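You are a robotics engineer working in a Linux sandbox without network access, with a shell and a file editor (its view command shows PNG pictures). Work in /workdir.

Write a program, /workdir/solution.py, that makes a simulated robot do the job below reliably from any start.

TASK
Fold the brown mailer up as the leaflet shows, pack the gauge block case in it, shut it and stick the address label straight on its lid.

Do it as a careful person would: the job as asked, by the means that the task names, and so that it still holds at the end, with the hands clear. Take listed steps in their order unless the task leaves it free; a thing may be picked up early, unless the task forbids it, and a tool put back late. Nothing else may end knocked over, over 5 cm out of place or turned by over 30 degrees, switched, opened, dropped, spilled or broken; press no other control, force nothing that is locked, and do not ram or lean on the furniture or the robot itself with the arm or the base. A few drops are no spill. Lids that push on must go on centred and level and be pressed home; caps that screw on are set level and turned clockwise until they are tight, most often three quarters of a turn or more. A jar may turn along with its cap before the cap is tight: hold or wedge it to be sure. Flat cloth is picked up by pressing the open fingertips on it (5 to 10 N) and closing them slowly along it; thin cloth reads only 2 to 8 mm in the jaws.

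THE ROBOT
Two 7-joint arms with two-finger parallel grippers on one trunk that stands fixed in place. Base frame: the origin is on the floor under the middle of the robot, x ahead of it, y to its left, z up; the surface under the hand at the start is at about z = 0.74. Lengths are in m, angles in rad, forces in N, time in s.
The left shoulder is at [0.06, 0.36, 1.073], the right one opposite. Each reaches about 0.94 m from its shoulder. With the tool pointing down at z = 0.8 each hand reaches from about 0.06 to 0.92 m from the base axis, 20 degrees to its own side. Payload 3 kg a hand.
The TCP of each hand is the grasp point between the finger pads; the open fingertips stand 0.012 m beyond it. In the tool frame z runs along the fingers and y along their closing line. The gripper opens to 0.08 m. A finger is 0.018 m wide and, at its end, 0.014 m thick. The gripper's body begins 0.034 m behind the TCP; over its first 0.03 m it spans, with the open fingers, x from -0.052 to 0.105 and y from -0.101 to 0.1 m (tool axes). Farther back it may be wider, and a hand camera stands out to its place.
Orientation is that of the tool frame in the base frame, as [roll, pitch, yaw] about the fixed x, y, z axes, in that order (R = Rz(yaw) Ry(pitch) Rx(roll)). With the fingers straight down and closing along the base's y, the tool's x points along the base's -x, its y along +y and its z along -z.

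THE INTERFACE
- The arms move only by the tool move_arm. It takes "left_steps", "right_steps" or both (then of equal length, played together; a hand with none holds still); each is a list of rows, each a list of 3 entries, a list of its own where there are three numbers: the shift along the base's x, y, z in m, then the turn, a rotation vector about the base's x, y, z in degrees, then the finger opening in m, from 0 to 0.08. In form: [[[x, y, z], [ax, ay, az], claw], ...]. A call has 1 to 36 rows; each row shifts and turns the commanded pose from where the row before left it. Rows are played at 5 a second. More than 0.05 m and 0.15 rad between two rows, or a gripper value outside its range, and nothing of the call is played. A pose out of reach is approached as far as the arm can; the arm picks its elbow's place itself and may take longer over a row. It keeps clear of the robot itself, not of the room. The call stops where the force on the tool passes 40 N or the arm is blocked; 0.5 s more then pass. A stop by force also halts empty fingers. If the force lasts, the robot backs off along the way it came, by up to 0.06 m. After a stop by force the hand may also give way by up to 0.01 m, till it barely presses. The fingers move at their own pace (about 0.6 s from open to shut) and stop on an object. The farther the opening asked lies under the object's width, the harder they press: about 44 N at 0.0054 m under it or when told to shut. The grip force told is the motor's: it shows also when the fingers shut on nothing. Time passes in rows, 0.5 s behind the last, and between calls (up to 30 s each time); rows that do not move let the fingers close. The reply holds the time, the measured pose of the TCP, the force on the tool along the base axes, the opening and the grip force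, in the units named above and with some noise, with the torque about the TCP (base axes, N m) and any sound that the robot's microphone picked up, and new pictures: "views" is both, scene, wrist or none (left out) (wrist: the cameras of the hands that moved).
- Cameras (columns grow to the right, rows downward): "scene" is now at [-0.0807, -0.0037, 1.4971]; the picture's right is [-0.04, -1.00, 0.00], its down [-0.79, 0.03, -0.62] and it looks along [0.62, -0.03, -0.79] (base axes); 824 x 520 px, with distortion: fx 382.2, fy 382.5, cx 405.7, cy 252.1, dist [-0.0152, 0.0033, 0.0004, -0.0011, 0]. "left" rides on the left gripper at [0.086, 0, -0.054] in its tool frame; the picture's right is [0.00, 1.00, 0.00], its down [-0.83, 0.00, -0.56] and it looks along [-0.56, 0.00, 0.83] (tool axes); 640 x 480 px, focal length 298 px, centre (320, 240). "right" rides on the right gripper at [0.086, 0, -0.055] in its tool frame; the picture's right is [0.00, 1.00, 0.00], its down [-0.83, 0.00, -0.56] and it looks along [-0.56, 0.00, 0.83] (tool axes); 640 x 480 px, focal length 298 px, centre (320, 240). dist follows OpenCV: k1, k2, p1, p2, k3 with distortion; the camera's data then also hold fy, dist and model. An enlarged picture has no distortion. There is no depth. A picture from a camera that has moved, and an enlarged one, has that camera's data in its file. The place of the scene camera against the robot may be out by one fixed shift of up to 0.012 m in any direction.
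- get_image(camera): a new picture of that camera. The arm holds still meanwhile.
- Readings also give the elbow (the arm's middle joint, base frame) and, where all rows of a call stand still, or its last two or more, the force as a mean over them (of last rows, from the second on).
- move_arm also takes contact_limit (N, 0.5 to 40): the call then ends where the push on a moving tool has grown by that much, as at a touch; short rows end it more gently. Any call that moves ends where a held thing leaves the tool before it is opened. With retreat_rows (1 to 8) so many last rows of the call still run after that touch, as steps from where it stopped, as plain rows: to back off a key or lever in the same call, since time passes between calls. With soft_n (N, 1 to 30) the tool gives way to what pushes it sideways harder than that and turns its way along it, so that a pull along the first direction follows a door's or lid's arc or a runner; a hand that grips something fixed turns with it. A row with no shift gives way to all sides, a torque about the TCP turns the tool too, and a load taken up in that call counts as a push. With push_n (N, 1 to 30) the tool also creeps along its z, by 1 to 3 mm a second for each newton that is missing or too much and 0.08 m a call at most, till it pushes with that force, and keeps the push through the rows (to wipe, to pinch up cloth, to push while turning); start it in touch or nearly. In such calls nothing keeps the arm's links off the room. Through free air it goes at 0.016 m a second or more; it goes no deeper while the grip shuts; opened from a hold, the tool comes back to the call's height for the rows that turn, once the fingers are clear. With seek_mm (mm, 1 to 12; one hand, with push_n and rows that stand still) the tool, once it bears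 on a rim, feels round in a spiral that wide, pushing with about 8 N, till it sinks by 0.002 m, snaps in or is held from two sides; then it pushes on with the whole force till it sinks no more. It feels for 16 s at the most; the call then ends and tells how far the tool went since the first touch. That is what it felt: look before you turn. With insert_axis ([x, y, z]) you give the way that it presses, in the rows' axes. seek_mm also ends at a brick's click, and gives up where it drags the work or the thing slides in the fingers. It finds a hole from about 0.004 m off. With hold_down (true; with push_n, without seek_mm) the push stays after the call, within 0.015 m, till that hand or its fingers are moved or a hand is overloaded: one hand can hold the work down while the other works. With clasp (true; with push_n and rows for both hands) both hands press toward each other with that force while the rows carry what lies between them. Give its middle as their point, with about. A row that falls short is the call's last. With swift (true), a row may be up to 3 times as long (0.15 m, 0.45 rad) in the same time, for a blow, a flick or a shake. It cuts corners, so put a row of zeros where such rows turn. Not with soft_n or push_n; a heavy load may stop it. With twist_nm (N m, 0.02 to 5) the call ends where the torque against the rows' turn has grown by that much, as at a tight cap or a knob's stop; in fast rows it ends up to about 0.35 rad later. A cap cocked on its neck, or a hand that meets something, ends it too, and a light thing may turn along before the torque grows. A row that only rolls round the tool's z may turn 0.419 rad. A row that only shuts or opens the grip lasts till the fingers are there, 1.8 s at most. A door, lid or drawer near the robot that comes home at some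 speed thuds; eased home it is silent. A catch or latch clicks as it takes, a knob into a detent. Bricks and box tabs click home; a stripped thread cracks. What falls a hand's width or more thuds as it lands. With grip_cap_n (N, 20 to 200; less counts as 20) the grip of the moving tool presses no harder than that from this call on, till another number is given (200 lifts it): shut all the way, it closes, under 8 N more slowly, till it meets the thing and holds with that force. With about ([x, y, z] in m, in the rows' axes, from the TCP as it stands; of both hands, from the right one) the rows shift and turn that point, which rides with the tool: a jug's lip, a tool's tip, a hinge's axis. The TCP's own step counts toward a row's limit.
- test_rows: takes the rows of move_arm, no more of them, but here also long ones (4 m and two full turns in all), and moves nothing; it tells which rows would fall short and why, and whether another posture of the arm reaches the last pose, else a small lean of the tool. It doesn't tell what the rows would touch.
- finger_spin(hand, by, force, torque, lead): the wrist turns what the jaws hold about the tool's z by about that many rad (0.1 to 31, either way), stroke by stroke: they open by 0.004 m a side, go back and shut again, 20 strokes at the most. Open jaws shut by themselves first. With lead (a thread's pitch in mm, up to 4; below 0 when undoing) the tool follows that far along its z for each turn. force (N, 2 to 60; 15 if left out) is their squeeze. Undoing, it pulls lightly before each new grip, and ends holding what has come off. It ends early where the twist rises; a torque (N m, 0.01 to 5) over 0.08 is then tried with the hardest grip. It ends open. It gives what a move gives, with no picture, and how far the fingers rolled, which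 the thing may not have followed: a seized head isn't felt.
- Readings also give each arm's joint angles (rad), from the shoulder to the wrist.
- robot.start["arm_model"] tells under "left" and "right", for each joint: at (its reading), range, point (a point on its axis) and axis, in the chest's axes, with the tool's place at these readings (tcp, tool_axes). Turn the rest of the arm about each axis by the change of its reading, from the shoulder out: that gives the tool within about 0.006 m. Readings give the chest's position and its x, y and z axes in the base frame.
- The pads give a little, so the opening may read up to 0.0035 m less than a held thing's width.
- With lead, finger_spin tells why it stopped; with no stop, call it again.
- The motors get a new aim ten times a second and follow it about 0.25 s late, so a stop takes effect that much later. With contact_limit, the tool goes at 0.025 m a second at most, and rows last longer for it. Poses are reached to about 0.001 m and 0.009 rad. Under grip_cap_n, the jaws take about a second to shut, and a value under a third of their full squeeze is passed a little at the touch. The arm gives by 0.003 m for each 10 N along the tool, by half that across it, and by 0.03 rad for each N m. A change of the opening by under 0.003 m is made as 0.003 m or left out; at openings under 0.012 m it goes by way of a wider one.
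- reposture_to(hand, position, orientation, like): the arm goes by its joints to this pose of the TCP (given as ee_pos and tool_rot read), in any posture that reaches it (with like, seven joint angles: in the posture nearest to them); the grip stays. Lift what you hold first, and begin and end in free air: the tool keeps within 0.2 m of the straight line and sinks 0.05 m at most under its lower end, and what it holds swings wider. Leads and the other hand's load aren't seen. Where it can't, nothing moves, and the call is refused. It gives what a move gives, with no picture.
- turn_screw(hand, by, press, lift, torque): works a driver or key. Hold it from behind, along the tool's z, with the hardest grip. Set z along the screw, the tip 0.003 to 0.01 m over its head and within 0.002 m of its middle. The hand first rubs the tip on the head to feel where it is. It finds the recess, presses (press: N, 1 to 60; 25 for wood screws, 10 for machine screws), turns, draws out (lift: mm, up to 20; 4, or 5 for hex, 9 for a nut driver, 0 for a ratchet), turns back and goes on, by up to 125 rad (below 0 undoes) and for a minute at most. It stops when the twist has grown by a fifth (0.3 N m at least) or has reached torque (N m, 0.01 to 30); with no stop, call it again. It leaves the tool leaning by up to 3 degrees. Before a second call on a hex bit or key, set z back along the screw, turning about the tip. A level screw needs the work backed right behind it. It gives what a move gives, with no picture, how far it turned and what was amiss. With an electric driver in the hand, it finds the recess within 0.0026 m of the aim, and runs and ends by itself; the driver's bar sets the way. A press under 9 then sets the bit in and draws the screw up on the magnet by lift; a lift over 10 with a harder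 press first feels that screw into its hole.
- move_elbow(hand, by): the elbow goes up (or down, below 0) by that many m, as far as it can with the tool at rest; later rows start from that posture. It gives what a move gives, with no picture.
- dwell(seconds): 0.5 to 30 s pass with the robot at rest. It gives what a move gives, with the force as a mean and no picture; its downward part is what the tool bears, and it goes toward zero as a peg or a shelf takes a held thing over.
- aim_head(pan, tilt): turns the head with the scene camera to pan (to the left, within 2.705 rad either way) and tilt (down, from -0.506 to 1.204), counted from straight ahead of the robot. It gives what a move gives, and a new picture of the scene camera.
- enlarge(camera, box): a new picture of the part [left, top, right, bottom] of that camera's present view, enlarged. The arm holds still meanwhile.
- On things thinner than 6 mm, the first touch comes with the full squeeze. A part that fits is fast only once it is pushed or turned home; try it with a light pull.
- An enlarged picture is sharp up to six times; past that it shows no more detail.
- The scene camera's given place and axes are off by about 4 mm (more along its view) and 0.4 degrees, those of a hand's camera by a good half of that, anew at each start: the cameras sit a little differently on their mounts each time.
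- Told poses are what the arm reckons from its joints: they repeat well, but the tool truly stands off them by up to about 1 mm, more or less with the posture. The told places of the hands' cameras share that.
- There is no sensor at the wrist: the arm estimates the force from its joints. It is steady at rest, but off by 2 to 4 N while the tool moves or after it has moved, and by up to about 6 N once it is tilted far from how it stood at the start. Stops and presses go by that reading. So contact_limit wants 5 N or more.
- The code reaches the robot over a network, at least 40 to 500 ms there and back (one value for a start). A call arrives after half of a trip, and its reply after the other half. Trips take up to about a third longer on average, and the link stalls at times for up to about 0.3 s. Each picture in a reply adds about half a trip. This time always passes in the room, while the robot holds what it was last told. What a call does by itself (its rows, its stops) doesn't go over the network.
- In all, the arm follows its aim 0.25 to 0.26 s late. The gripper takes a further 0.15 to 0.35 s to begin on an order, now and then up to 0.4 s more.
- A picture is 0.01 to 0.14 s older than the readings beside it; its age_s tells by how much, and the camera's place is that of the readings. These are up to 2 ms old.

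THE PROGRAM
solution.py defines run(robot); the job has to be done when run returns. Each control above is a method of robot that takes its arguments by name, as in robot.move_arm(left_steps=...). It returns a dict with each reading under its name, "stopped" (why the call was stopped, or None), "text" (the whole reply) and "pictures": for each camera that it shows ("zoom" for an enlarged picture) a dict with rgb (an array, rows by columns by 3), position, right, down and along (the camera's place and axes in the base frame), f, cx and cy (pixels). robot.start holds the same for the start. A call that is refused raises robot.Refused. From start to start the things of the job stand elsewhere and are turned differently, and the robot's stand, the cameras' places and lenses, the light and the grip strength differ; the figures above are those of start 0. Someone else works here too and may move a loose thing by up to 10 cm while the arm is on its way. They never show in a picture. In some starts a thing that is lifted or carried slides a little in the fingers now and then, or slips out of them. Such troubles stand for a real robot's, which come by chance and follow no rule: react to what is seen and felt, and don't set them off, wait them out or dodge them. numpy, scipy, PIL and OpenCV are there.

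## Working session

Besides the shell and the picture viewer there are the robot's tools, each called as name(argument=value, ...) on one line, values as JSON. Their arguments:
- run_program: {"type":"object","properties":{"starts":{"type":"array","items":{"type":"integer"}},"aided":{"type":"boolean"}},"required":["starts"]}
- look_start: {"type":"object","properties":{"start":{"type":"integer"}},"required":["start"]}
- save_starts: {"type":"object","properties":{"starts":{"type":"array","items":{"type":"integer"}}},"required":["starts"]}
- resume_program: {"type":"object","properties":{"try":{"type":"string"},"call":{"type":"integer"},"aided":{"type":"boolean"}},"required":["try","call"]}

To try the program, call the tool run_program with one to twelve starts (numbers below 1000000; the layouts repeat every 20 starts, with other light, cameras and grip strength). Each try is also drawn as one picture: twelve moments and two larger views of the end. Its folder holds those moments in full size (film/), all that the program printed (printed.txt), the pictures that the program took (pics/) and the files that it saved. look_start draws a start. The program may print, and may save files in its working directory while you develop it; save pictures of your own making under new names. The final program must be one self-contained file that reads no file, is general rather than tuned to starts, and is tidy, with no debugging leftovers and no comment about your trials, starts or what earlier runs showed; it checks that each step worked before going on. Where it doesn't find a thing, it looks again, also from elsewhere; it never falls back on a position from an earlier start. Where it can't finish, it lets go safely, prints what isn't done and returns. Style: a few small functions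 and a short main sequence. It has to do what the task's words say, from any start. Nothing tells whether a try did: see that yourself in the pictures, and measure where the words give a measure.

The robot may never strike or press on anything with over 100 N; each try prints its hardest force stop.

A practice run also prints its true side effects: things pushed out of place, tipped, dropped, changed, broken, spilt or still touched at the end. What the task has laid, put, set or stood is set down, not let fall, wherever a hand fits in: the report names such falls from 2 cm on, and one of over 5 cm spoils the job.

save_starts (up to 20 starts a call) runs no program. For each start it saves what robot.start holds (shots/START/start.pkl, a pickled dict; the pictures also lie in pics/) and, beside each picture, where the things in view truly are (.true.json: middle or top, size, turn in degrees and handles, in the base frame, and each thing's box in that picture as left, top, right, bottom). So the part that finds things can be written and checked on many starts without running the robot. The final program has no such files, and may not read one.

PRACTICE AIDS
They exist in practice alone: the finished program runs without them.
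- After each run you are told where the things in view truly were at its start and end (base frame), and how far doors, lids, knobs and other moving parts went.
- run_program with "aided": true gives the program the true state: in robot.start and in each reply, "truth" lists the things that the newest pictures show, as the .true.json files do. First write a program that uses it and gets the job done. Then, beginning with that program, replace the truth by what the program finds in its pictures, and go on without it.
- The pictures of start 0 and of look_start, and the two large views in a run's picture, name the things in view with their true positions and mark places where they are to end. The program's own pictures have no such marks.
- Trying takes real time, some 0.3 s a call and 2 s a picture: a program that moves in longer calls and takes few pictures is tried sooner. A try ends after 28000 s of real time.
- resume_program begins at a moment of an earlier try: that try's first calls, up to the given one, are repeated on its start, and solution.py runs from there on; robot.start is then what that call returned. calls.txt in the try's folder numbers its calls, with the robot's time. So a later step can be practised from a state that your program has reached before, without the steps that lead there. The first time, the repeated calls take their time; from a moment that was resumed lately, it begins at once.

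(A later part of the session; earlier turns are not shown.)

```bash
cd /workdir && cat src/00_head.py src/10_model.py src/20_arms.py
```

```text
"""Folds the brown mailer, packs the gauge block case in it, shuts it and labels it.

Lengths are in mm, heights count from the table top and angles are in degrees. Hand paths are
given in the frame of the thing worked on. The mailer's frame sits in the middle of its floor,
with x to its right (side +1) and y toward its lid.
"""
import re
from collections import namedtuple
from contextlib import suppress
from functools import partial
from itertools import product

import cv2
import numpy as np
from scipy import ndimage
from scipy.optimize import least_squares
from scipy.spatial.transform import Rotation

TABLE_TOP = np.array([0, 0, 0.74])
LEFT, RIGHT = -1, 1
HANDS = {LEFT: "left", RIGHT: "right"}
UP = np.array([0.0, 0.0, 1.0])
FINGERTIP, FINGER_WIDTH, FINGER_THICKNESS = 12, 18, 13.8
HOVER = 260


class Trouble(Exception):
    """A step did not go as planned."""


class OutOfReach(Trouble):
    """An arm cannot take a pose."""


# ---------------------------------------------------------------- geometry

def to_mm(position):
    return (np.array(position) - TABLE_TOP) * 1000


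def turn(axis, angle):
    return Rotation.from_euler(axis, angle, degrees=True)


def heading(angle):
    return np.array([np.cos(np.radians(angle)), np.sin(np.radians(angle)), 0 * angle])


def sweep(start, stop, step):
    """Values from start to stop, both included, at most step apart."""
    return np.linspace(start, stop, int(np.ceil(abs(stop - start) / step)) + 1)


def grid(*axes):
    return np.stack(np.meshgrid(*axes, indexing="ij"), -1).reshape(-1, len(axes)).astype(float)


class Pose(namedtuple("Pose", "p R opening", defaults=(None,))):
    """A hand's TCP, orientation and opening (None leaves the opening as it is)."""

    def moved(self, x=0, y=0, z=0):
        return self._replace(p=self.p + [x, y, z])

    def backed(self, distance):
        return self._replace(p=self.p - self.R.apply([0, 0, distance]))

    def raised(self, height):
        return self.moved(z=max(0, height - self.p[2]))

    def opened(self, opening):
        return self._replace(opening=opening)


def between(start, end, step, swing):
    """Poses after start up to end, at most step mm and swing rad apart."""
    spin = (end.R * start.R.inv()).as_rotvec()
    count = max(np.linalg.norm(end.p - start.p) / step, np.linalg.norm(spin) / swing)
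    return [Pose(start.p + share * (end.p - start.p), Rotation.from_rotvec(share * spin) * start.R, end.opening)
            for share in sweep(0, 1, 1 / max(count - 1e-3, 1))[1:]]


class Frame:
    """Where a thing stands on the table; its place is (x, y, yaw)."""

    def __init__(self, x=0.0, y=0.0, yaw=0.0):
        self.place, self.origin, self.yaw, self.R = np.array([x, y, yaw], float), np.array([x, y, 0.0]), yaw, turn("z", yaw)

    def point(self, p):
        return np.asarray(p, float) @ self.R.as_matrix().T + self.origin

    def local(self, p):
        return (np.asarray(p, float) - self.origin) @ self.R.as_matrix()

    def pose(self, pose):
        return Pose(self.point(pose.p), self.R * pose.R, pose.opening)


def tool(camera, toward=0, lean=0):
    """Fingers down, the hand's camera out along one heading, the hand leaning toward another."""
    return Rotation.from_rotvec(np.radians(lean) * heading(toward + 90)) * turn("z", camera) * turn("x", 180)


def mirror(side, angle):
    """A heading given for the right side, as it is on this side."""
    return angle if side == RIGHT else 180 - angle


def tip_at(point, R, opening=0, offset=(0, 0)):
    """The pose with the fingertips' middle, or a spot offset from it in tool axes, at this point."""
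    return Pose(np.array(point, float) - R.apply([*offset, FINGERTIP]), R, opening)


def standoff(normal, R, half=FINGER_THICKNESS / 2, depth=0):
    """How far from a surface the middle of a fingertip is when its corner, or its side depth mm up, touches."""
    m = R.inv().apply(normal)
    return FINGER_WIDTH / 2 * abs(m[0]) + half * abs(m[1]) + max(0, depth * m[2])


def against(point, normal, R, opening=0, finger=0, depth=0):
    """The pose in which the fingertips (or finger -1 or 1 alone) lie against a surface at this point."""
    gap = standoff(normal, R, FINGER_THICKNESS / 2 if finger else FINGER_THICKNESS + opening / 2, depth)
    return tip_at(point + gap * normal, R, opening, (0, finger * (opening + FINGER_THICKNESS) / 2))


# ---------------------------------------------------------------- shapes

CARD = 2.8
Panel = namedtuple("Panel", "parent hinge axis outline")


def both_sides(half):
    return half + [(-x, y) for x, y in half[::-1]]


def both_ends(half):
    return half + [(x, -y) for x, y in half[::-1]]


def mailer_panels():
    """The blank's panels, each hinged on an earlier one; a fold of 0 is flat, 90 is square.

    The floor's own angle tells how far the mailer has rocked back onto its lid.
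    """
    panels = {
        "floor": Panel(None, (0, 52.5), (-1, 0), both_sides([(87, -52.5), (87, 52.5)])),
        "front": Panel("floor", (0, -52.5), (-1, 0), both_sides([(12, -101.6), (86, -101.6), (86, -52.5)])),
        "back": Panel("floor", (0, 52.5), (1, 0), both_sides([(86, 52.5), (86, 102.4)])),
        "lid": Panel("back", (0, 101.3), (1, 0), both_sides([(78, 101.3), (78, 204.7)])),
        "tuck": Panel("lid", (0, 203.3), (1, 0), both_sides(
            [(73, 203.3), (73, 226), (70.2, 236.6), (62.4, 244.6), (51.5, 247.4)])),
    }
    ear = [(85, 55.6), (130, 55.6), (134.3, 59.6), (134.3, 84), (109, 98.8), (85, 100.2)]
    for side, name in HANDS.items():
        for part, parent, hinge, outline in (
                ("back ear", "back", 85, ear),
                ("front ear", "front", 85, [(x, -y) for x, y in ear]),
                ("wall", "floor", 88, both_ends([(88, 54.3), (138.7, 54.3)])),
                ("rim", f"{name} wall", 137.3, both_ends([(137.3, 50.5), (144, 50.5)])),
                ("liner", f"{name} rim", 144, both_ends([(144, 50.3), (192.4, 47.2)])),
                ("wing", "lid", 77, [(77, 104.7), (84, 106), (91, 110), (98, 116), (105, 124.5), (111.5, 135),
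                                     (118, 148), (118, 183.8), (77, 197.8)])):
            panels[f"{name} {part}"] = Panel(parent, (side * hinge, 0), (0, -side), [(side * x, y) for x, y in outline])
    return panels


PANELS = mailer_panels()


def slab(outline, bottom, top):
    """Corners of a flat piece: [corner, face, xyz]."""
    return np.array([[(x, y, bottom), (x, y, top)] for x, y in outline], float)


def block(length, width, bottom, top):
    return slab(both_sides([(length / 2, -width / 2), (length / 2, width / 2)]), bottom, top)


def panel_poses(folds):
    """Each panel's turn and shift out of the flat blank, with the creases folded by these angles."""
    bends = Rotation.from_rotvec([np.radians(folds.get(name, 0)) * np.array([*panel.axis, 0]) for name, panel in PANELS.items()])
    poses = {}
    for (name, panel), bend in zip(PANELS.items(), bends.as_matrix()):
        hinge = np.array([*panel.hinge, CARD / 2])
        matrix, shift = poses.get(panel.parent, (np.eye(3), np.zeros(3)))
        poses[name] = matrix @ bend, matrix @ (hinge - bend @ hinge) + shift
    return poses


def mailer_shape(folds):
    return {name: slab(PANELS[name].outline, 0, CARD) @ matrix.T + shift for name, (matrix, shift) in panel_poses(folds).items()}


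def blank_map():
    """For each square mm of the flat blank (counted from -256), its panel's number from 1 on."""
    chart = np.zeros((512, 512), np.uint8)
    for number, panel in enumerate(PANELS.values(), 1):
        cv2.fillPoly(chart, [np.int32(np.round(panel.outline))[:, ::-1] + 256], number)
    return chart


def blank_edges():
    """Spots 5 mm apart along the blank's cut edges and rims, and the index of the panel of each."""
    spots = []
    for index, (name, panel) in enumerate(PANELS.items()):
        corners = np.array(panel.outline)
        hinges = [other for other in PANELS.values() if other.parent == name or other is panel]
        for start, end in zip(corners, np.roll(corners, -1, 0)):
            for spot in np.linspace(start, end, int(np.linalg.norm(end - start) / 5) + 1, endpoint=False):
                if min(abs((spot - other.hinge) @ other.axis[::-1]) for other in hinges) > 2:
                    spots.append((*spot, CARD / 2, index))
    return np.array(spots)[:, :3], np.int32(spots)[:, 3]


BLANK_MAP, (EDGE_SPOTS, EDGE_PANELS) = blank_map(), blank_edges()
CASE = block(135, 52, 0, 24)
LID_TOP, FEEDER_TOP = 52.6, 75
FEEDER = block(120, 118, 0, FEEDER_TOP) + [0, 43, 0]
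LABEL = block(60, 80, FEEDER_TOP, FEEDER_TOP + 0.3)


def hand_hulls(opening):
    """Convex parts of a gripper with its camera and wrist, in the tool frame."""
    reach = opening / 2
    fingers = [np.r_[grid([-9, 9], [s * reach, s * (reach + 14)], [12]),
                     grid([-10, 10], [s * (reach + 10), s * (reach + 26)], [-34])] for s in HANDS]
    body = np.r_[grid([-15, 15], [-92, 92], [-34]), grid([-24, 24], [-101, 101], [-48, -100])]
    camera = np.array([(x, y, z) for x, z in ((76, -62), (94, -49), (112, -73), (94, -86), (30, -100)) for y in (-20, 20)])
    return fingers + [body, camera, grid([-52, 30], [-18, 18], [-45, -90]), grid([-45, 45], [-45, 45], [-105, -260])]


# ---------------------------------------------------------------- moving

class Link:
    """The robot, its latest readings and its two hands."""

    def __init__(self, robot):
        self.robot, self.state, self.clicks = robot, robot.start, 0
        self.mover = None
        self.hands = {side: Hand(self, side) for side in HANDS}

    def call(self, control, **arguments):
        try:
            self.state = {**self.state, **getattr(self.robot, control)(**arguments)}
        except self.robot.Refused as refusal:
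            raise OutOfReach(f"{control} was refused: {refusal}") from None
        self.clicks += sum(line.count("click") for line in self.state["text"].splitlines() if "heard" in line)
        return self.state

    def wait(self, seconds):
        self.call("dwell", seconds=seconds)

    def play(self, paths, step=40, yielding=False, **options):
        """Moves the hands together through their poses, by at most step mm a row.

        With yielding, card that gives way between the fingers does not end the move.
        """
        plans = {hand: hand.plan(poses, step) for hand, poses in paths.items()}
        done, length, self.mover = 0, max(map(len, plans.values())), next(iter(plans))
        while done < length:
            rows = {f"{hand.name}_steps": [hand.row(plan[min(k, len(plan) - 1)]) for k in range(done, length)[:36]]
                    for hand, plan in plans.items()}
            try:
                reply = self.call("move_arm", **rows, **options)
                for line in reply["text"].splitlines():
                    if "out of reach" in line:
                        raise OutOfReach(line)
                if reply["stopped"]:
                    raise Trouble(reply["stopped"])
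                done += 36
            except Trouble as trouble:
                plans = {hand: plans.get(hand, [hand.aim]) for hand in self.hands.values()}
                self.wait(0.5)
                for hand in plans:
                    hand.aim = hand.measured().opened(hand.aim.opening)
                if not (yielding and "left the tool" in str(trouble)):
                    raise
                done += max(int(re.search(r"row (\d+)", str(trouble))[1]) - 1, 1)


class Hand:
    """One arm. Its poses are given in the frame that it was last prepared for."""

    def __init__(self, link, side):
        self.link, self.side, self.name = link, side, HANDS[side]
        self.model = link.robot.start["arm_model"][self.name]
        self.frame, self.aim, self.laden = Frame(), self.measured(), False

    def reading(self, name):
        return np.array(self.link.state[f"{self.name}_{name}"])

    def measured(self):
        return Pose(to_mm(self.reading("ee_pos")), Rotation.from_euler("xyz", self.reading("tool_rot")),
                    1000 * float(self.reading("gripper_width")))

    def force(self):
        return self.frame.R.inv().apply(self.reading("contact_force"))

    @property
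    def here(self):
        return Pose(self.frame.local(self.aim.p), self.frame.R.inv() * self.aim.R)

    def plan(self, poses, step):
        """The way through these poses in the base frame, one pose a row."""
        plan = [self.aim]
        for pose in poses:
            opening = min(plan[-1].opening if pose.opening is None else pose.opening, 80)
            plan += between(plan[-1], self.frame.pose(pose.opened(opening)), step, 0.12)
        return plan[1:]

    def row(self, pose):
        last, self.aim = self.aim, pose
        return [((pose.p - last.p) / 1000).tolist(), (pose.R * last.R.inv()).as_rotvec(degrees=True).tolist(),
                float(pose.opening) / 1000]

    def go(self, *poses, step=40, **options):
        self.link.play({self: poses}, step, **options)

    def jaws(self, opening, rows=2, **options):
        self.go(*[self.here.opened(opening)] * rows, **options)

    def chain(self, angles):
        """For each set of joint angles: TCP and elbow (m, base frame), tool axes and Jacobian."""
        matrix, shift = np.tile(np.eye(3), (len(angles), 1, 1)), np.tile(self.link.state["chest position"], (len(angles), 1))
        joints, axes = [], []
        for angle, point, axis in zip((angles - self.model["at"]).T, self.model["point"], self.model["axis"]):
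            joints.append(matrix @ point + shift)
            axes.append(matrix @ axis)
            cross, angle = np.cross(np.eye(3), axis), angle[:, None, None]
            matrix = matrix @ (np.eye(3) + np.sin(angle) * cross + (1 - np.cos(angle)) * (cross @ cross))
            shift = joints[-1] - matrix @ point
        tcp, joints, axes = matrix @ self.model["tcp"] + shift, np.stack(joints, 1), np.stack(axes, 1)
        jacobian = np.concatenate([np.cross(axes, tcp[:, None] - joints), axes], 2).transpose(0, 2, 1)
        return tcp, joints[:, 3], matrix @ np.transpose(self.model["tool_axes"]), jacobian

    def steer(self, angles, turns, origins, pose, damping=1e-5):
        """One step toward the pose in each frame, as the arm would take it, and how easy it is there (1 is ample)."""
        tcp, elbow, axes, jacobian = self.chain(angles)
        shift, wanted = (turns @ pose.p + origins) / 1000 + TABLE_TOP - tcp, turns @ pose.R.as_matrix()
        miss = np.c_[shift, np.cross(axes, wanted, axis=1).sum(2) / 2]
        inverse = np.linalg.inv(jacobian @ jacobian.transpose(0, 2, 1) + damping * np.eye(6))
        change = (jacobian.transpose(0, 2, 1) @ (inverse @ miss[..., None]))[..., 0]
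        low, high = np.transpose(self.model["range"])
        ease = np.min([np.minimum(angles - low, high - angles).min(1) / 0.3, np.trace(inverse, axis1=1, axis2=2) ** -0.5 / 0.06,
                       (-self.side * elbow[:, 1] - 0.2) / 0.15, (elbow[:, 2] - 1.0) / 0.1, (2.95 - angles[:, 3]) / 0.3,
                       2 - np.linalg.norm(shift, axis=1) / 0.01 - np.linalg.norm(wanted - axes, axis=(1, 2)) / 0.08], axis=0)
        return angles + change / np.maximum(1, np.abs(change).max(1, keepdims=True) / 0.3), ease

    def postures(self, places, path, fineness=2):
        """For the path at each place: the joint angles from which it is followed most easily, and that ease."""
        seeds = np.array([[-0.2 - 1.2 * out, 0.3 + 1.2 * out, 0.4 + 1.2 * out, 2.4, wrist, 1, spin]
                          for out in sweep(0, 1, 0.125) for spin in (-2.8, -1.5, 0, 1.4)
                          for wrist in (-1.5 * out, -2.6, 2.5)[:3 if len(places) == 1 else 1]])
        spots, angles = np.repeat(places, len(seeds), 0), np.tile(seeds, (len(places), 1))
        frames = Rotation.from_rotvec(np.outer(np.radians(spots[:, 2]), UP)).as_matrix(), spots * [1, 1, 0]
        for damping in [1e-3] * 15 + [1e-5] * 5:
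            angles, ease = self.steer(angles, *frames, path[0], damping)
        first = angles
        for start, end in zip(path, path[1:]):
            for pose in between(start, end, 50 / fineness, 0.2 / fineness):
                angles, now = self.steer(self.steer(angles, *frames, pose)[0], *frames, pose)
                ease = np.minimum(ease, now)
        merit = np.minimum(ease, 1.2) - 0.01 * np.abs(first - self.reading("joint angles")).sum(1)
        best = merit.reshape(len(places), -1).argmax(1) + len(seeds) * np.arange(len(places))
        return first[best], ease[best]

    def prepare(self, frame, path, out=0):
        """Brings the hand high over the path's start (and out to its side), ready to follow the path."""
        self.rise()
        self.frame = frame
        hover = path[0].raised(HOVER).moved(x=self.side * out)
        angles, _ = self.postures([frame.place], [hover, path[0].raised(HOVER), *path])
        self.jaws(path[0].opening, 1)
        goal = frame.pose(hover)
        self.link.call("reposture_to", hand=self.name, position=(goal.p / 1000 + TABLE_TOP).tolist(),
                       orientation=goal.R.as_euler("xyz").tolist(), like=angles[0].tolist())
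        self.aim = self.measured().opened(path[0].opening)

    def park(self, x=400, y=None):
        """Goes up and out to the hand's own side, the camera looking back inward."""
        outward, spot = -90 * self.side, np.array([x, -480 * self.side if y is None else y, 300])
        self.prepare(Frame(), [Pose(spot, tool(outward, outward, 20), 0 if self.laden else 80)])

    def rise(self):
        """Goes straight up; at the limits of its reach the hand gives way toward an easier place."""
        easy = self.frame.local([480, -300 * self.side, HOVER])
        for share in (0, 0.15, 0.4):
            if self.aim.p[2] < HOVER - 5:
                with suppress(OutOfReach):
                    top = self.here.raised(HOVER)
                    self.go(top.moved(*share * (easy - top.p)), step=30)

    def descend(self, pose):
        self.go(pose.raised(self.here.p[2]), pose)

    def reach(self, pose):
        """Comes down and then in along the fingers."""
        self.descend(pose.backed(60))
        self.go(pose, step=15)

    def press(self, pose, force, drag=(0, 0)):
        """Holds down what the fingertips just touch in this pose, pulling it sideways with drag (N)."""
        self.descend(pose.moved(z=4))
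        self.go(pose.moved(z=2), step=1)
        free = self.force()
        self.go(pose.moved(z=-3), step=1)
        for _ in range(4):
            excess = self.force() - free - [-drag[0], -drag[1], force]
            if abs(excess[2]) < 2:
                return
            self.go(self.here.moved(*np.clip(0.28 * excess, -4, 4)), step=1)
        if excess[2] < -force / 2:
            raise Trouble("there is nothing under the fingers")

    def feel_table(self, pose):
        """By how much the table lies above the fingertips in this pose; -2 beyond its edge."""
        self.descend(pose.moved(z=5))
        self.go(pose.moved(z=3), step=1)
        free = self.force()
        self.go(pose.moved(z=-3), step=0.7)
        return self.measured().p[2] - pose.p[2] if (self.force() - free)[2] > 3 else -2

    def pinch(self, pose, sink):
        """Takes an upright piece of card and leans on it a little."""
        self.reach(pose)
        self.jaws(0)
        if not 0.5 < self.measured().opening < 8:
            raise Trouble("the card is not between the fingers")
        self.go(self.here.moved(z=-sink), step=1)

    def let_go(self, sink):
        self.go(self.here.moved(z=sink))
        self.jaws(30)
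        self.go(self.here.backed(60), step=15)
```

```bash
cd /workdir && cat src/30_eyes.py src/32_fit.py src/35_room.py
```

```text
# ---------------------------------------------------------------- seeing

def sample(image, pixels, outside=0.0):
    """The image's values at these places, interpolated."""
    flat = (pixels.reshape(-1, 2) - 0.5).astype(np.float32)
    rows = np.resize(flat, (len(flat) // 1000 + 1, 1000, 2))
    values = cv2.remap(image, rows, None, cv2.INTER_LINEAR, borderValue=outside)
    return values.reshape(-1)[:len(flat)].reshape(pixels.shape[:-1])


def ramp(value, low, high):
    return np.clip((value - low) / (high - low), 0, 1)


class View:
    """A picture, the camera that took it and what its colours look like."""

    def __init__(self, camera, picture, errors):
        self.camera, self.picture, self.errors = camera, picture, errors
        self.eye = to_mm(picture["position"])
        self.axes = np.array([picture["right"], picture["down"], picture["along"]])
        colour = np.log(cv2.GaussianBlur(picture["rgb"].astype(np.float32), (0, 0), 0.8) + 8)
        grey = (np.ptp(colour, axis=2) < 0.25) & (colour[..., 1] > np.percentile(colour[..., 1], 30))
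        red, green, blue = np.moveaxis(colour - np.median(colour[grey], axis=0), 2, 0)
        self.light, self.warm = green, red - blue
        self.card = ramp(self.warm, 0.2, 0.35) * ramp(red - green, 0.5, 0.4)
        self.maroon = ramp(red - green, 0.22, 0.32) * ramp(green - blue, -0.05, 0.05)
        self.yellow = ramp(green - blue, 0.1, 0.2) * ramp(green, -0.3, -0.1)
        self.dark, self.white = ramp(green, -0.5, -0.8), ramp(green, -0.4, -0.1) * ramp(self.warm, 0.25, 0.15)
        self.pale = blue - 0.5 * red
        slope = np.hypot(*np.gradient(green))
        self.edges = cv2.GaussianBlur(ramp(slope, 0.02, 0.08), (0, 0), 1.2)
        self.hidden = np.zeros(green.shape, np.float32)

    def project(self, points, error=None):
        """Pixels of these points; error is the camera's shift and turn on its mount."""
        error = self.errors[self.camera] if error is None else error
        axes = Rotation.from_rotvec(np.radians(error[3:])).as_matrix() @ self.axes
        rays = (points - self.eye) @ axes.T - error[:3]
        flat = rays[..., :2] / np.maximum(rays[..., 2:], 5)
        k1, k2 = self.picture.get("dist", (0, 0))[:2]
        radius = np.minimum((flat ** 2).sum(-1, keepdims=True), 4)
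        return flat * (1 + k1 * radius + k2 * radius ** 2) * self.picture["f"] + [self.picture["cx"], self.picture["cy"]]

    def cover(self, outlines):
        """Mask of the convex hulls of these sets of pixels."""
        mask = np.zeros(self.hidden.shape, np.float32)
        for pixels in outlines:
            corners = np.round((np.clip(pixels.reshape(-1, 2), -1e5, 1e5) - 0.5) * 8).astype(np.int32)
            cv2.fillConvexPoly(mask, cv2.convexHull(corners), 1.0, shift=3)
        return mask

    def contour(self, slabs):
        """Places on the silhouette of projected slabs: corner, next corner, face, pixel, outward normal."""
        corners = np.concatenate(slabs)
        starts = np.cumsum([0] + [len(s) for s in slabs])
        follower = np.concatenate([np.roll(np.arange(a, b), -1) for a, b in zip(starts, starts[1:])])
        edges = np.stack([corners[follower] - corners] * 2, 2)
        counts = np.minimum(np.linalg.norm(edges[:, 0, 0], axis=1) / 5, 40).astype(int)
        index = np.repeat(np.arange(len(corners)), counts)
        share = np.concatenate([(np.arange(n) + 1) / (n + 1) for n in counts])
        pixels = corners[index][:, :, None] + share[:, None, None, None] * edges[index]
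        normals = edges[index][..., ::-1] * [[1, -1], [-1, 1]]
        normals /= np.linalg.norm(normals, axis=-1, keepdims=True) + 1e-9
        outermost = ((pixels - pixels[:, ::-1]) * normals).sum(-1) >= 0
        bare = sample(self.cover(slabs), pixels + 2.5 * normals, 1.0) < 0.2
        at, face, side = np.nonzero(outermost & bare & (sample(self.hidden, pixels, 1.0) == 0))
        return index[at], follower[index[at]], face, pixels[at, face, side], normals[at, face, side]

    def edge_offsets(self, pixels, normals, reach, contrast):
        """How far out along each normal the contrast rises most; nan where there is no edge."""
        steps = np.arange(-reach - 1, reach + 1.1, 0.5)
        profile = sample(contrast, pixels[:, None] + steps[:, None] * normals[:, None], np.nan)
        rise = np.nan_to_num(profile[:, 4:] - profile[:, :-4])
        steps = steps[2:-2]
        best = np.argmax((rise * np.exp(-0.7 * (steps / reach) ** 2))[:, 1:-1], axis=1) + 1
        before, peak, after = (rise[np.arange(len(best)), best + k] for k in (-1, 0, 1))
        between = np.clip(0.25 * (after - before) / np.maximum(2 * peak - before - after, 1e-6), -0.5, 0.5)
        return np.where(peak > 0.06, steps[best] + between, np.nan)


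def match(views, predict, guess, spread, reaches=(8, 4, 2.5), contrast=lambda view: view.pale):
    """Adjusts guess until the silhouettes predict(guess), one per view, lie on the edges seen.

    Returns the result and the share of the silhouette that then lies on an edge.
    """
    values = guess = np.array(guess, float)
    for reach in reaches:
        seen = []
        for view, slabs in zip(views, predict(values)):
            first, second, face, pixels, normals = view.contour(slabs)
            offsets = view.edge_offsets(pixels, normals, reach, contrast(view))
            seen.append((first, second, face, pixels + offsets[:, None] * normals))

        def distances(values):
            parts = []
            for slabs, (first, second, face, pixels) in zip(predict(values), seen):
                corners = np.concatenate(slabs)
                edge, away = corners[second, face] - corners[first, face], pixels - corners[first, face]
                parts.append((edge[:, 0] * away[:, 1] - edge[:, 1] * away[:, 0]) / np.linalg.norm(edge, axis=1))
            return np.concatenate(parts)

        def misfit(step):
            off = np.nan_to_num(distances(guess + step * spread)) / (reach / 4)
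            return np.r_[0.5 * np.sign(off) * np.sqrt(np.log1p(off ** 2)), step]

        values = guess + least_squares(misfit, (values - guess) / spread, method="lm", diff_step=1e-4,
                                       xtol=1e-4, ftol=1e-4).x * spread
    close = np.abs(distances(values)) < 1.5
    return values, close.sum() / (len(close) + 10)


def search(views, marks, places, yaws):
    """The place and yaw at which the marks, (colour, points of the thing), best meet their colours."""
    best = (-1, None)
    for yaw in yaws:
        score = 0
        for colour, points in marks:
            spots = turn("z", yaw).apply(points) + np.c_[places, np.zeros(len(places))][:, None]
            for view in views:
                score += sample(getattr(view, colour), view.project(spots)).mean(1) / len(marks) / len(views)
        if score.max() > best[0]:
            best = score.max(), np.r_[places[score.argmax()], yaw]
    return best[1], best[0]


ROLLED = {"front ear": 89, "back ear": 89, "rim": 85, "liner": 95}


def placed(views, slabs, place):
    slabs = list(map(Frame(*place).point, slabs))
    return [np.split(view.project(np.concatenate(slabs)), np.cumsum([len(s) for s in slabs])[:-1]) for view in views]


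def agreement(views, place, folds):
    """How well a mailer at this place, with these folds, accounts for the card and the cut edges seen (mm)."""
    frame = Frame(*place)
    matrices, shifts = map(np.array, zip(*panel_poses(folds).values()))
    matrices, shifts = frame.R.as_matrix() @ matrices, frame.point(shifts)
    spots = (matrices[EDGE_PANELS] @ EDGE_SPOTS[..., None])[..., 0] + shifts[EDGE_PANELS]
    total = 0
    for view, outlines in zip(views, placed(views, mailer_shape(folds).values(), place)):
        eyes, flat = (view.eye - shifts)[:, None] @ matrices, (spots - shifts[:, None]) @ matrices
        share = (flat[..., 2] - CARD / 2) / (flat[..., 2] - eyes[..., 2])
        cells = np.int32((flat + share[..., None] * (eyes - flat))[..., :2].clip(-255, 255) + 256.5)
        screened = (BLANK_MAP[cells[..., 0], cells[..., 1]] == np.arange(len(PANELS))[:, None] + 1) & (share > 0.008)
        pixels = view.project(spots[~screened.any(0)])
        edges = ((sample(view.edges, pixels) - 0.3) * (1 - sample(view.hidden, pixels, 1.0))).sum()
        area = np.vdot(view.cover(outlines), (2 * view.card - 1) * (1 - view.hidden))
        total += 5 * edges + area * (np.linalg.norm(view.eye - frame.origin) / view.picture["f"]) ** 2 / 8
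    return total


def climb(score, values, steps, rounds=4):
    """Pattern search for the best score, with steps that halve from round to round."""
    values, steps = np.array(values, float), np.diag(np.array(steps, float))
    best = score(values)
    for _ in range(rounds):
        for step in [*steps] * 2:
            for way in (step, -step):
                while (better := score(values + way)) > best:
                    values, best = values + way, better
        steps /= 2
    return values, best


def card_marks(folds):
    spots = [(0.6 * s[:, 1] + 0.4 * s[:, 1].mean(0))[::max(1, len(s) // 4)] for s in mailer_shape(folds).values()]
    return [("card", np.concatenate(spots))]


def fit_place(views, place, folds):
    """The mailer's place, sought round this one."""
    found, _ = search(views, card_marks(folds), place[:2] + grid(*[sweep(-130, 130, 10)] * 2), place[2] + sweep(-42, 42, 6))
    return max((climb(lambda p: agreement(views, p, folds), start, [8, 8, 4], 3) for start in (place, found)), key=lambda fit: fit[1])


def outline_match(view, slabs):
    """By how much there is more card just inside the outline of these slabs than just outside (1 at best)."""
    cover = view.cover(map(view.project, slabs))
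    inner, outer = (cv2.morphologyEx(cover, how, np.ones((41, 41))) for how in (cv2.MORPH_ERODE, cv2.MORPH_DILATE))
    return np.subtract(*[np.average(view.card, weights=band * (1 - view.hidden) + 1e-9) for band in (cover - inner, outer - cover)])


def fit_mailer(views, place, folds, expected):
    """The mailer's place and folds after a step that should have brought about the expected folds.

    Also gives the share of its silhouette that lies on edges seen.
    """
    fits = []
    for share in (1, 0.6, 0) if expected else (1,):
        trial = {**folds, **{name: folds[name] + share * (angle - folds[name]) for name, angle in expected.items()}}
        spot, score = fit_place(views, place, trial)
        for name in expected:
            angles = sweep(-30 if "ear" in name else 0, {"floor": 24, "lid": 90}.get(name, 120), 6)
            score, trial[name] = max((agreement(views, spot, {**trial, name: a}) - abs(a - trial[name]) / 2, a) for a in angles)
        fits.append((score, spot, trial))
    _, place, folds = max(fits, key=lambda fit: fit[0])
    locked = {f"{side} {part}": angle for side in HANDS.values() if folds[f"{side} wall"] > 75 for part, angle in ROLLED.items()}
    folds = {**folds, **locked}
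    names = [name for name in folds if name not in locked and (name in (*expected, "front", "back") or folds[name] > 15)]
    if 5 < folds["back"] < 40 and "floor" not in names:
        names.append("floor")
    guess = np.r_[place, [folds[name] for name in names]]

    def unpack(values):
        return values[:3], {**folds, **dict(zip(names, values[3:]))}

    def predict(values):
        place, folds = unpack(values)
        return placed(views, mailer_shape(folds).values(), place)

    values, _ = climb(lambda v: agreement(views, *unpack(v)) - 2 * np.abs(v - guess)[3:].sum(), guess, [2, 2, 1] + [4] * len(names), 3)
    values, share = match(views, predict, values, [3, 3, 1.5] + [1] * len(names), (5, 3))
    return *unpack(values), share


class Room:
    """The table's front edge, how far it is sure to reach to the left, and how high things stand on it."""

    CELL, CORNER, SIZE = 5, np.array([0, -750]), (200, 280)

    def __init__(self, scene, known):
        """The heights leave out the known slabs."""
        self.left = max(points[..., 1].max() for points in known)
        self.edge, self.slant = self.front_edge(scene)
        things = (scene.light < -0.85) | (scene.card + scene.maroon > 0.6)
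        things &= cv2.dilate(scene.cover(map(scene.project, known)), np.ones((9, 9))) == 0
        things = cv2.morphologyEx(np.float32(things), cv2.MORPH_OPEN, np.ones((2, 2)))
        things = cv2.morphologyEx(things, cv2.MORPH_CLOSE, np.ones((int(scene.picture["f"] / 9),) * 2))
        cells = grid(*map(np.arange, self.SIZE)) * self.CELL + self.CORNER
        standing, heights = self.behind_edge(cells) > 25, np.zeros(len(cells))
        for z in range(0, 260, 10):
            standing &= sample(things, scene.project(np.c_[cells, np.full(len(cells), z)])) > 0.5
            heights += 10 * standing
        heights = heights.reshape(self.SIZE)
        leaflet = cv2.morphologyEx(heights * (heights > 170), cv2.MORPH_OPEN, np.ones((1, 15)))
        with_white_margins = cv2.dilate(leaflet, np.ones((7, 19)))
        self.heights = np.maximum(heights, with_white_margins)

    @staticmethod
    def front_edge(scene):
        """The farthest straight line at which the light steps up: its x at y = 0, and its change with y."""
        xs, ys, slants = np.arange(150.0, 520, 2), sweep(-500, 200, 8), sweep(-0.15, 0.15, 0.01)
        spots = grid(xs, slants, ys)
        light = sample(scene.light, scene.project(np.c_[spots[:, 0] + spots[:, 1] * spots[:, 2], spots[:, 2], 0 * spots[:, 0]]))
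        light = light.reshape(len(xs), len(slants), len(ys))
        rise = np.percentile(light[4:] - light[:-4], 40, axis=2)
        lines = np.flatnonzero(rise.max(1) > 0.06)
        if not len(lines):
            raise Trouble("the table's edge is not to be seen")
        rise[:max(lines[-1] - 5, 0)] = 0
        row, column = np.unravel_index(rise.argmax(), rise.shape)
        return xs[row + 2], slants[column]

    def behind_edge(self, points):
        return points[..., 0] - self.edge - self.slant * points[..., 1]

    def footing(self, points):
        """How far in from the table's edges these points lie."""
        return np.minimum(self.behind_edge(points), self.left - points[..., 1])

    def clearance(self, slabs):
        """A function telling how far points, placed by rows of (x, y, yaw), stay from the things and these slabs."""
        heights = np.float32(self.heights)
        for points in slabs:
            points = points.reshape(-1, 3)
            corners = np.int32(np.round((points[:, 1::-1] - self.CORNER[::-1]) / self.CELL))
            heights = np.maximum(heights, cv2.fillConvexPoly(0 * heights, cv2.convexHull(corners), points[:, 2].max()))
        levels = np.array([cv2.distanceTransform(np.uint8(heights <= z), cv2.DIST_L2, 3).clip(0, 20) -
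                           cv2.distanceTransform(np.uint8(heights > z), cv2.DIST_L2, 3) for z in range(0, 280, 10)])

        def measure(points, places):
            places = np.array(places, float)
            if len(places) > 100:
                return np.concatenate([measure(points, part) for part in np.array_split(places, len(places) // 50)])
            spots = (points[:, 0] + 1j * points[:, 1]) * np.exp(1j * np.radians(places[..., 2:]))
            row, column = (np.int32((part + (places[..., k, None] - self.CORNER[k])) / self.CELL + 0.5).clip(0, self.SIZE[k] - 1)
                           for k, part in enumerate((spots.real, spots.imag)))
            return self.CELL * levels[np.int32((points[:, 2] - 5) // 10).clip(0, len(levels) - 1), row, column].min(-1)

        return measure


def underside(parts):
    """A thinned-out cloud of the lowest points of these convex parts."""
    parts = [part.reshape(-1, 3) for part in parts]
    points = np.concatenate([(share * part[:, None] + (1 - share) * part).reshape(-1, 3)
                             for part in parts for share in (0, 0.17, 0.33, 0.5)])
    points = points[np.argsort(points[:, 2])]
    return points[np.unique(np.round(points[:, :2] / 9), axis=0, return_index=True)[1]]


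def hand_parts(poses):
    return [pose.R.apply(hull) + pose.p for pose in poses for hull in hand_hulls(pose.opening or 0)]
```

```bash
cd /workdir && cat src/40_fold.py src/45_job.py
```

```text
# ---------------------------------------------------------------- hand poses on the mailer

def holding(x, y, R, opening, z=CARD):
    """The lowest edge of the fingertips on this spot."""
    return tip_at((x, y, z), R, opening, (-FINGER_WIDTH / 2 * np.sign(np.round(R.as_matrix()[2, 0], 2)), 0))


def on_flap(side, x=160):
    return holding(side * x, 0, tool(mirror(side, 0), mirror(side, 0), 27), 60)


def arc(hinge, radius, angle):
    """Distance from the mailer's middle and height of a spot on a panel hinged to the floor."""
    return hinge + radius * np.cos(np.radians(angle)), CARD / 2 + radius * np.sin(np.radians(angle))


def at_front(distance, z, x):
    """The shut fingers' face toward the front wall."""
    return tip_at((x, -distance, z), tool(180), 0, (0, FINGER_THICKNESS))


def at_side(side, distance, z):
    """The inner of the open fingers with its face toward a side wall."""
    return tip_at((side * distance, -24, z), tool(270), 48, (0, side * (FINGER_THICKNESS + 24)))


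def on_front(side, angle):
    """The open fingers astride the front wall, the hand leaning out to its side."""
    stand = turn("x", 90 - angle)
    return Pose(stand.apply([side * 52, 0, 36]) + [0, -52.5, CARD / 2], stand * tool(mirror(side, 0), mirror(side, 0), 28), 30)


def rocked(pose, angle):
    """A pose on the mailer when that is rocked back by this angle."""
    hinge = np.array([0, 52.5, CARD / 2])
    return Pose(hinge + turn("x", -angle).apply(pose.p - hinge), turn("x", -angle) * pose.R, pose.opening)


def under_lid(angle):
    """The fingers' sides under the far edge of the lid, which rises with the back wall."""
    y, z = arc(52.5, 194.5, angle)
    pose = tip_at((10, y + 1, z), tool(90, 90, np.interp(angle, [30, 90], [0, 35])), 60, (-9.5, 0))
    return pose.backed(-np.interp(angle, [12, 20, 60, 98], [30, 30, 22, 18]))


def behind_back(angle, radius):
    y, z = arc(52.5, radius, angle)
    normal = turn("x", angle).apply(-UP)
    spot = np.array([np.interp(radius, [40, 170], [-15, 10]), y, z]) + CARD / 2 * normal
    return against(spot, normal, tool(90, 90, 35), 60).moved(z=-np.interp(angle, [110, 130, 156], [0, 1, 5]))


def outside_flap(side, hinge, end, angle, radius, z):
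    """A spot on the outer face of an ear or wing that swings in from the front (end -1) or back, and its normal."""
    cos, sin = heading(angle)[:2]
    normal = np.array([side * sin, end * cos, 0])
    return np.array([side * (hinge[0] + radius * cos), end * (hinge[1] - radius * sin), z]) + CARD / 2 * normal, normal


def at_ear(side, end, angle):
    """A finger on the outer face of an ear of the front (end -1) or back wall."""
    if end < 0:
        R = tool(mirror(side, 280), mirror(side, np.interp(angle, [-45, 30], [290, 340])), 20)
        return against(*outside_flap(side, (85, 52.5), end, angle, 37, 14), R)
    camera = mirror(side, np.interp(angle, [-30, 0, 45, 90, 130], [355, 330, 300, 285, 270]))
    return against(*outside_flap(side, (85, 52.5), end, angle, 34, 26), tool(camera, camera, 28), 80, side, 10)


def over_liner(side, angle):
    """The inner finger on the liner of an upright side wall, which has rolled in by this angle."""
    cos, sin = heading(angle)[:2]
    normal, rim = np.array([side * cos, 0, sin]), heading(min(angle, 90))
    radius = np.interp(angle, [15, 30, 60, 90, 115], [35, 34, 31, 35, 36])
    spot = np.array([side * (88 - 6.7 * rim[1] - radius * sin), -24, 50.7 + 6.7 * rim[0] + radius * cos])
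    return against(spot + CARD / 2 * normal, normal, tool(270), 48, side)


def behind_side(side, angle, opening=80, lean=28):
    """The tip of the outer finger on the outer face of a side wall."""
    x, z = arc(88, 42, angle)
    return tip_at((side * (x + CARD / 2), -24, z), tool(270, mirror(side, 0), lean), opening, (0, -side * opening / 2))


def astride_side(side, z, opening, twist=0):
    return Pose(np.array([side * 85.3, -24, z]), tool(270 - side * twist), opening)


def at_wing(side, angle):
    camera = mirror(side, np.interp(angle, [30, 150], [360, 335]))
    return against(*outside_flap(side, (77, 53.5), 1, angle, 33, 116), tool(camera, camera, 35), 0, 0, 12)


def on_tuck(side, y):
    return Pose(np.array([side * 10, y, 174.0]), tool(mirror(side, 0), mirror(side, 0), 28), 35)


def outside_lid(lid, radius, tuck=None):
    """A spot on the outer face of the lid, or of its tuck flap, and its normal."""
    spot, swing = np.array([0, 52.5, 50.2]), turn("x", lid)
    if tuck is not None:
        spot, swing = spot + swing.apply([0, 0, 101.7]), turn("x", lid + tuck)
    return spot + swing.apply([0, CARD / 2, radius]), swing.apply([0, 1, 0])


def over_tuck(angle):
    """The fingertips pressing on the tuck flap's edge, so that it keels over."""
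    spot, normal = outside_lid(4 * min(angle / 20, 1), 43.5, angle)
    pose = tip_at(spot - CARD / 2 * normal + [10, 0, 0], tool(270, 270, np.interp(angle, [50, 128], [0, 42])))
    return pose.backed(np.interp(angle, [0, 70], [0.5, 1.4]) - np.interp(angle, [0, 15, 50, 90], [4, 6, 4, 1.5]))


def behind_lid(angle, gap=0, opening=80):
    """One finger behind the back wall, so that the mailer cannot slide away, and the other one on the lid."""
    R = level = tool(90, 90, np.interp(angle, [0, 45], [38, 16]))
    touches = (np.array([0, 52.5 + CARD / 2, 43]), np.array([0, 1, 0])), outside_lid(angle, np.interp(angle, [0, 45], [34, 36]))
    for _ in range(3):
        low, high = (spot + (gap + standoff(normal, R)) * normal for spot, normal in touches)
        across = (high - low) / (opening + FINGER_THICKNESS)
        across[0] = np.sqrt(1 - across @ across)
        R = Rotation.align_vectors([across], [[1, 0, 0]])[0] * level
    return tip_at((5, *(low + high)[1:] / 2), R, opening)


def before_tuck(lid, angle, gap=0):
    spot, normal = outside_lid(lid, 34, angle)
    return tip_at(spot + gap * normal, tool(270, 270, 28), 40, (np.interp(lid + angle, [108, 128], [9, -9]), 0))


# ---------------------------------------------------------------- keeping track of things

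ANYWHERE = grid(sweep(220, 900, 12), sweep(-500, 450, 12))
Thing = namedtuple("Thing", "name slabs marks contrast")
GAUGE_CASE = Thing("gauge block case", [CASE], [
    ("maroon", grid([-58, -46, 46, 58], [-17, 0, 17], [24])),
    ("yellow", grid([-26, -13, 0, 13, 26], [-9, 9], [24]))], lambda view: view.light)
WAITING_LABEL = Thing("address label", [LABEL], [
    ("white", grid([-25, 25], [-33, -16, 0, 16, 33], [FEEDER_TOP])),
    ("dark", np.r_[grid([-48, -38, 38, 48], [0, 20, 40], [FEEDER_TOP]), grid([-40, 0, 40], [48, 68, 88], [FEEDER_TOP])])],
    lambda view: -view.light)
STUCK_LABEL = Thing("address label", [LABEL + [0, 0, LID_TOP - FEEDER_TOP]], [
    ("white", grid([-25, 25], [-33, -16, 0, 16, 33], [LID_TOP])),
    ("card", grid([-38, 38], [-30, 0, 30], [LID_TOP]))], lambda view: view.warm)


def find(thing, views, places=ANYWHERE, yaws=np.arange(-180, 180, 7.5), slack=1):
    """Where the thing stands; its colours are sought in the first view, its edges in all."""
    place, _ = search(views[:1], thing.marks, places, yaws)
    place, score = search(views[:1], thing.marks, place[:2] + grid(*[sweep(-15, 15, 3)] * 2), place[2] + sweep(-8, 8, 2))
    place, share = match(views, partial(placed, views, thing.slabs), place, [10, 10, 8], (8 * slack, 6, 3), thing.contrast)
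    if score < 0.7 or share < 0.3 / slack:
        raise Trouble(f"the {thing.name} is not to be seen")
    return Frame(*place)


def find_near(thing, views, place, reach=24):
    return find(thing, views, place[:2] + grid(*[sweep(-reach, reach, 6)] * 2), place[2] + sweep(-20, 20, 5))


class Job:
    """What is known of the table, the mailer, the case and the label."""

    def __init__(self, robot):
        self.link = Link(robot)
        self.hands = self.link.hands
        self.errors = {camera: np.zeros(6) for camera in ("scene", *HANDS.values())}
        self.folds = dict.fromkeys(PANELS, 0.0)
        self.box = self.case = self.label = self.room = self.scene = self.lay_label = None
        self.shunned, self.doubted = [], {}

    def shape(self):
        return mailer_shape(self.folds)

    def mailer(self):
        return Thing("mailer", list(self.shape().values()), card_marks(self.folds), lambda view: view.pale)

    def prepare(self, paths, out=0):
        make_room(self, list(paths.items()))
        self.take_up(paths, out)

    def take_up(self, paths, out=0):
        """Brings these hands over the starts of their paths, and any other hand out of the way."""
        for hand in set(self.hands.values()) - set(paths):
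            hand.park()
        for hand, path in paths.items():
            hand.prepare(self.box, path, out)
        hand, path = next(iter(paths.items()))
        self.approach(hand, path[0])

    def approach(self, hand, pose):
        """Brings the hand near this pose and makes sure that the mailer still stands where it stood."""
        hand.descend(pose.raised(min(pose.p[2] + 40, HOVER)))
        self.confirm(self.view(hand.name))

    def confirm(self, view):
        if outline_match(view, map(self.box.point, self.shape().values())) < 0.6:
            self.doubt("mailer", self.box)

    def recognise(self, thing, frame, hand):
        """Makes sure with this hand's camera that a small thing still stands where it was found."""
        views = [self.view(hand.name)]
        place, share = match(views, partial(placed, views, thing.slabs), frame.place, [3, 3, 2], (10, 6, 3), thing.contrast)
        if share < 0.3 or np.abs((place - frame.place) / [7, 7, 4]).max() > 1:
            self.doubt(thing.name, frame)

    def doubt(self, name, frame):
        """Takes a thing for moved, unless it was doubted at this very place before and found there again."""
        if np.abs(frame.origin - self.doubted.get(name, np.inf)).max() > 3:
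            self.doubted[name] = frame.origin
            raise Trouble(f"the {name} seems to have been moved")

    def view(self, camera):
        view = View(camera, self.link.call("get_image", camera=camera)["pictures"][camera], self.errors)
        parts = [part for hand in self.hands.values() for part in hand_parts([hand.measured()])[:2 if hand.name == camera else 6]]
        if camera != "scene":
            ahead = [part for part in parts if ((part - view.eye) @ view.axes[2]).min() > 20]
            view.hidden = cv2.dilate(view.cover(map(view.project, ahead)), np.ones((15, 15)))
        return view

    def zoom(self, centre, radius):
        """The scene camera's enlarged picture of a ball round this centre."""
        size = np.array(self.scene.light.shape[::-1])
        half = size / size[1] * min(self.scene.picture["f"] * radius / np.linalg.norm(centre - self.scene.eye), size[1] / 2)
        middle = np.clip(self.scene.project(centre), half, size - half)
        reply = self.link.call("enlarge", camera="scene", box=np.r_[middle - half, middle + half].astype(int).tolist())
        return View("scene", reply["pictures"]["zoom"], self.errors)

    def stand_back(self):
        for hand in self.hands.values():
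            hand.rise()
        for hand in self.hands.values():
            hand.park()

    def watch(self, hand):
        x, y, _ = self.box.point([0, 30, 0])
        hand.park(np.clip(x, 400, 700), -hand.side * np.clip(200 - hand.side * y, -60, 520))

    def views(self):
        for hand in self.hands.values():
            hand.rise()
        for hand in self.hands.values():
            self.watch(hand)
        return [self.zoom(self.box.point([0, 40, 50]), 220), *map(self.view, HANDS.values())]

    def survey(self, pan, tilt):
        """Finds everything, and measures on the flat blank how the cameras truly sit."""
        self.stand_back()
        self.link.call("aim_head", pan=pan, tilt=tilt)
        self.scene = self.view("scene")
        self.box = find(self.mailer(), [self.scene])
        middle = self.box.point([0, 50, 0])
        views = [self.zoom(middle, 220)]
        for side, hand in self.hands.items():
            for camera in (180, -90 * side, -10 * side):
                x, y, _ = middle + 90 * heading(camera)
                with suppress(OutOfReach):
                    hand.prepare(Frame(), [Pose(np.array([np.clip(x, 340, 660), side * min(side * y, 120), 320]), tool(camera), 80)])
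                    views.append(self.view(hand.name))
            hand.park()
        self.calibrate(views)
        self.case, self.label = self.locate(GAUGE_CASE), self.locate(WAITING_LABEL)
        self.room = Room(self.scene, [*map(self.box.point, self.mailer().slabs), *self.loose()])

    def calibrate(self, views):
        slabs, cameras = self.mailer().slabs, list(self.errors)

        def predict(values):
            errors = dict(zip(cameras, values[3:].reshape(-1, 6)))
            return [[view.project(Frame(*values[:3]).point(s), errors[view.camera]) for s in slabs] for view in views]

        guess = np.r_[self.box.place, np.zeros(18)]
        spread = np.r_[20, 20, 5, np.repeat([8, 0.4, 2, 0.25, 2, 0.25], 3)]
        values, share = match(views, predict, guess, spread, (24, 12, 6, 3))
        if share < 0.7:
            raise Trouble("the pictures of the blank do not agree")
        self.box = Frame(*values[:3])
        self.errors.update(zip(cameras, values[3:].reshape(-1, 6)))

    def locate(self, thing, places=ANYWHERE):
        """Finds a small thing in an enlarged view of the scene camera, or else with the hands' cameras."""
        self.stand_back()
        self.scene = self.view("scene")
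        rough, _ = search([self.scene], thing.marks, places, np.arange(-180, 180, 10))
        with suppress(Trouble):
            return find_near(thing, [self.zoom(np.r_[rough[:2], thing.slabs[0][0, 1, 2]], 170)], rough)
        for x, hand in product((450, 620), self.hands.values()):
            with suppress(Trouble):
                self.stand_back()
                hand.park(x, -330 * hand.side)
                return find(thing, [self.view(hand.name)], places)
        raise Trouble(f"the {thing.name} is not to be seen")

    def loose(self):
        return [self.case.point(CASE), self.label.point(FEEDER), self.label.point(LABEL * [1.4, 1.3, 1])]

    def look(self, expected={}):
        """Measures the mailer's place and folds; seeks it all over the table if it is not where it was."""
        for _ in range(4):
            place, folds, share = fit_mailer(self.views(), self.box.place, self.folds, expected)
            if share > 0.55 and np.linalg.norm(place - self.box.place) < 50:
                self.box, self.folds = Frame(*place), folds
                return
            if share < 0.55:
                self.stand_back()
                swing = 180 if self.folds["front"] < 15 else 60
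                place, _ = search([self.view("scene")], card_marks(self.folds), ANYWHERE, self.box.yaw + sweep(-swing, swing, 7.5))
            self.box = Frame(*place)
        raise Trouble("the mailer is not to be seen in the shape it should have")
```

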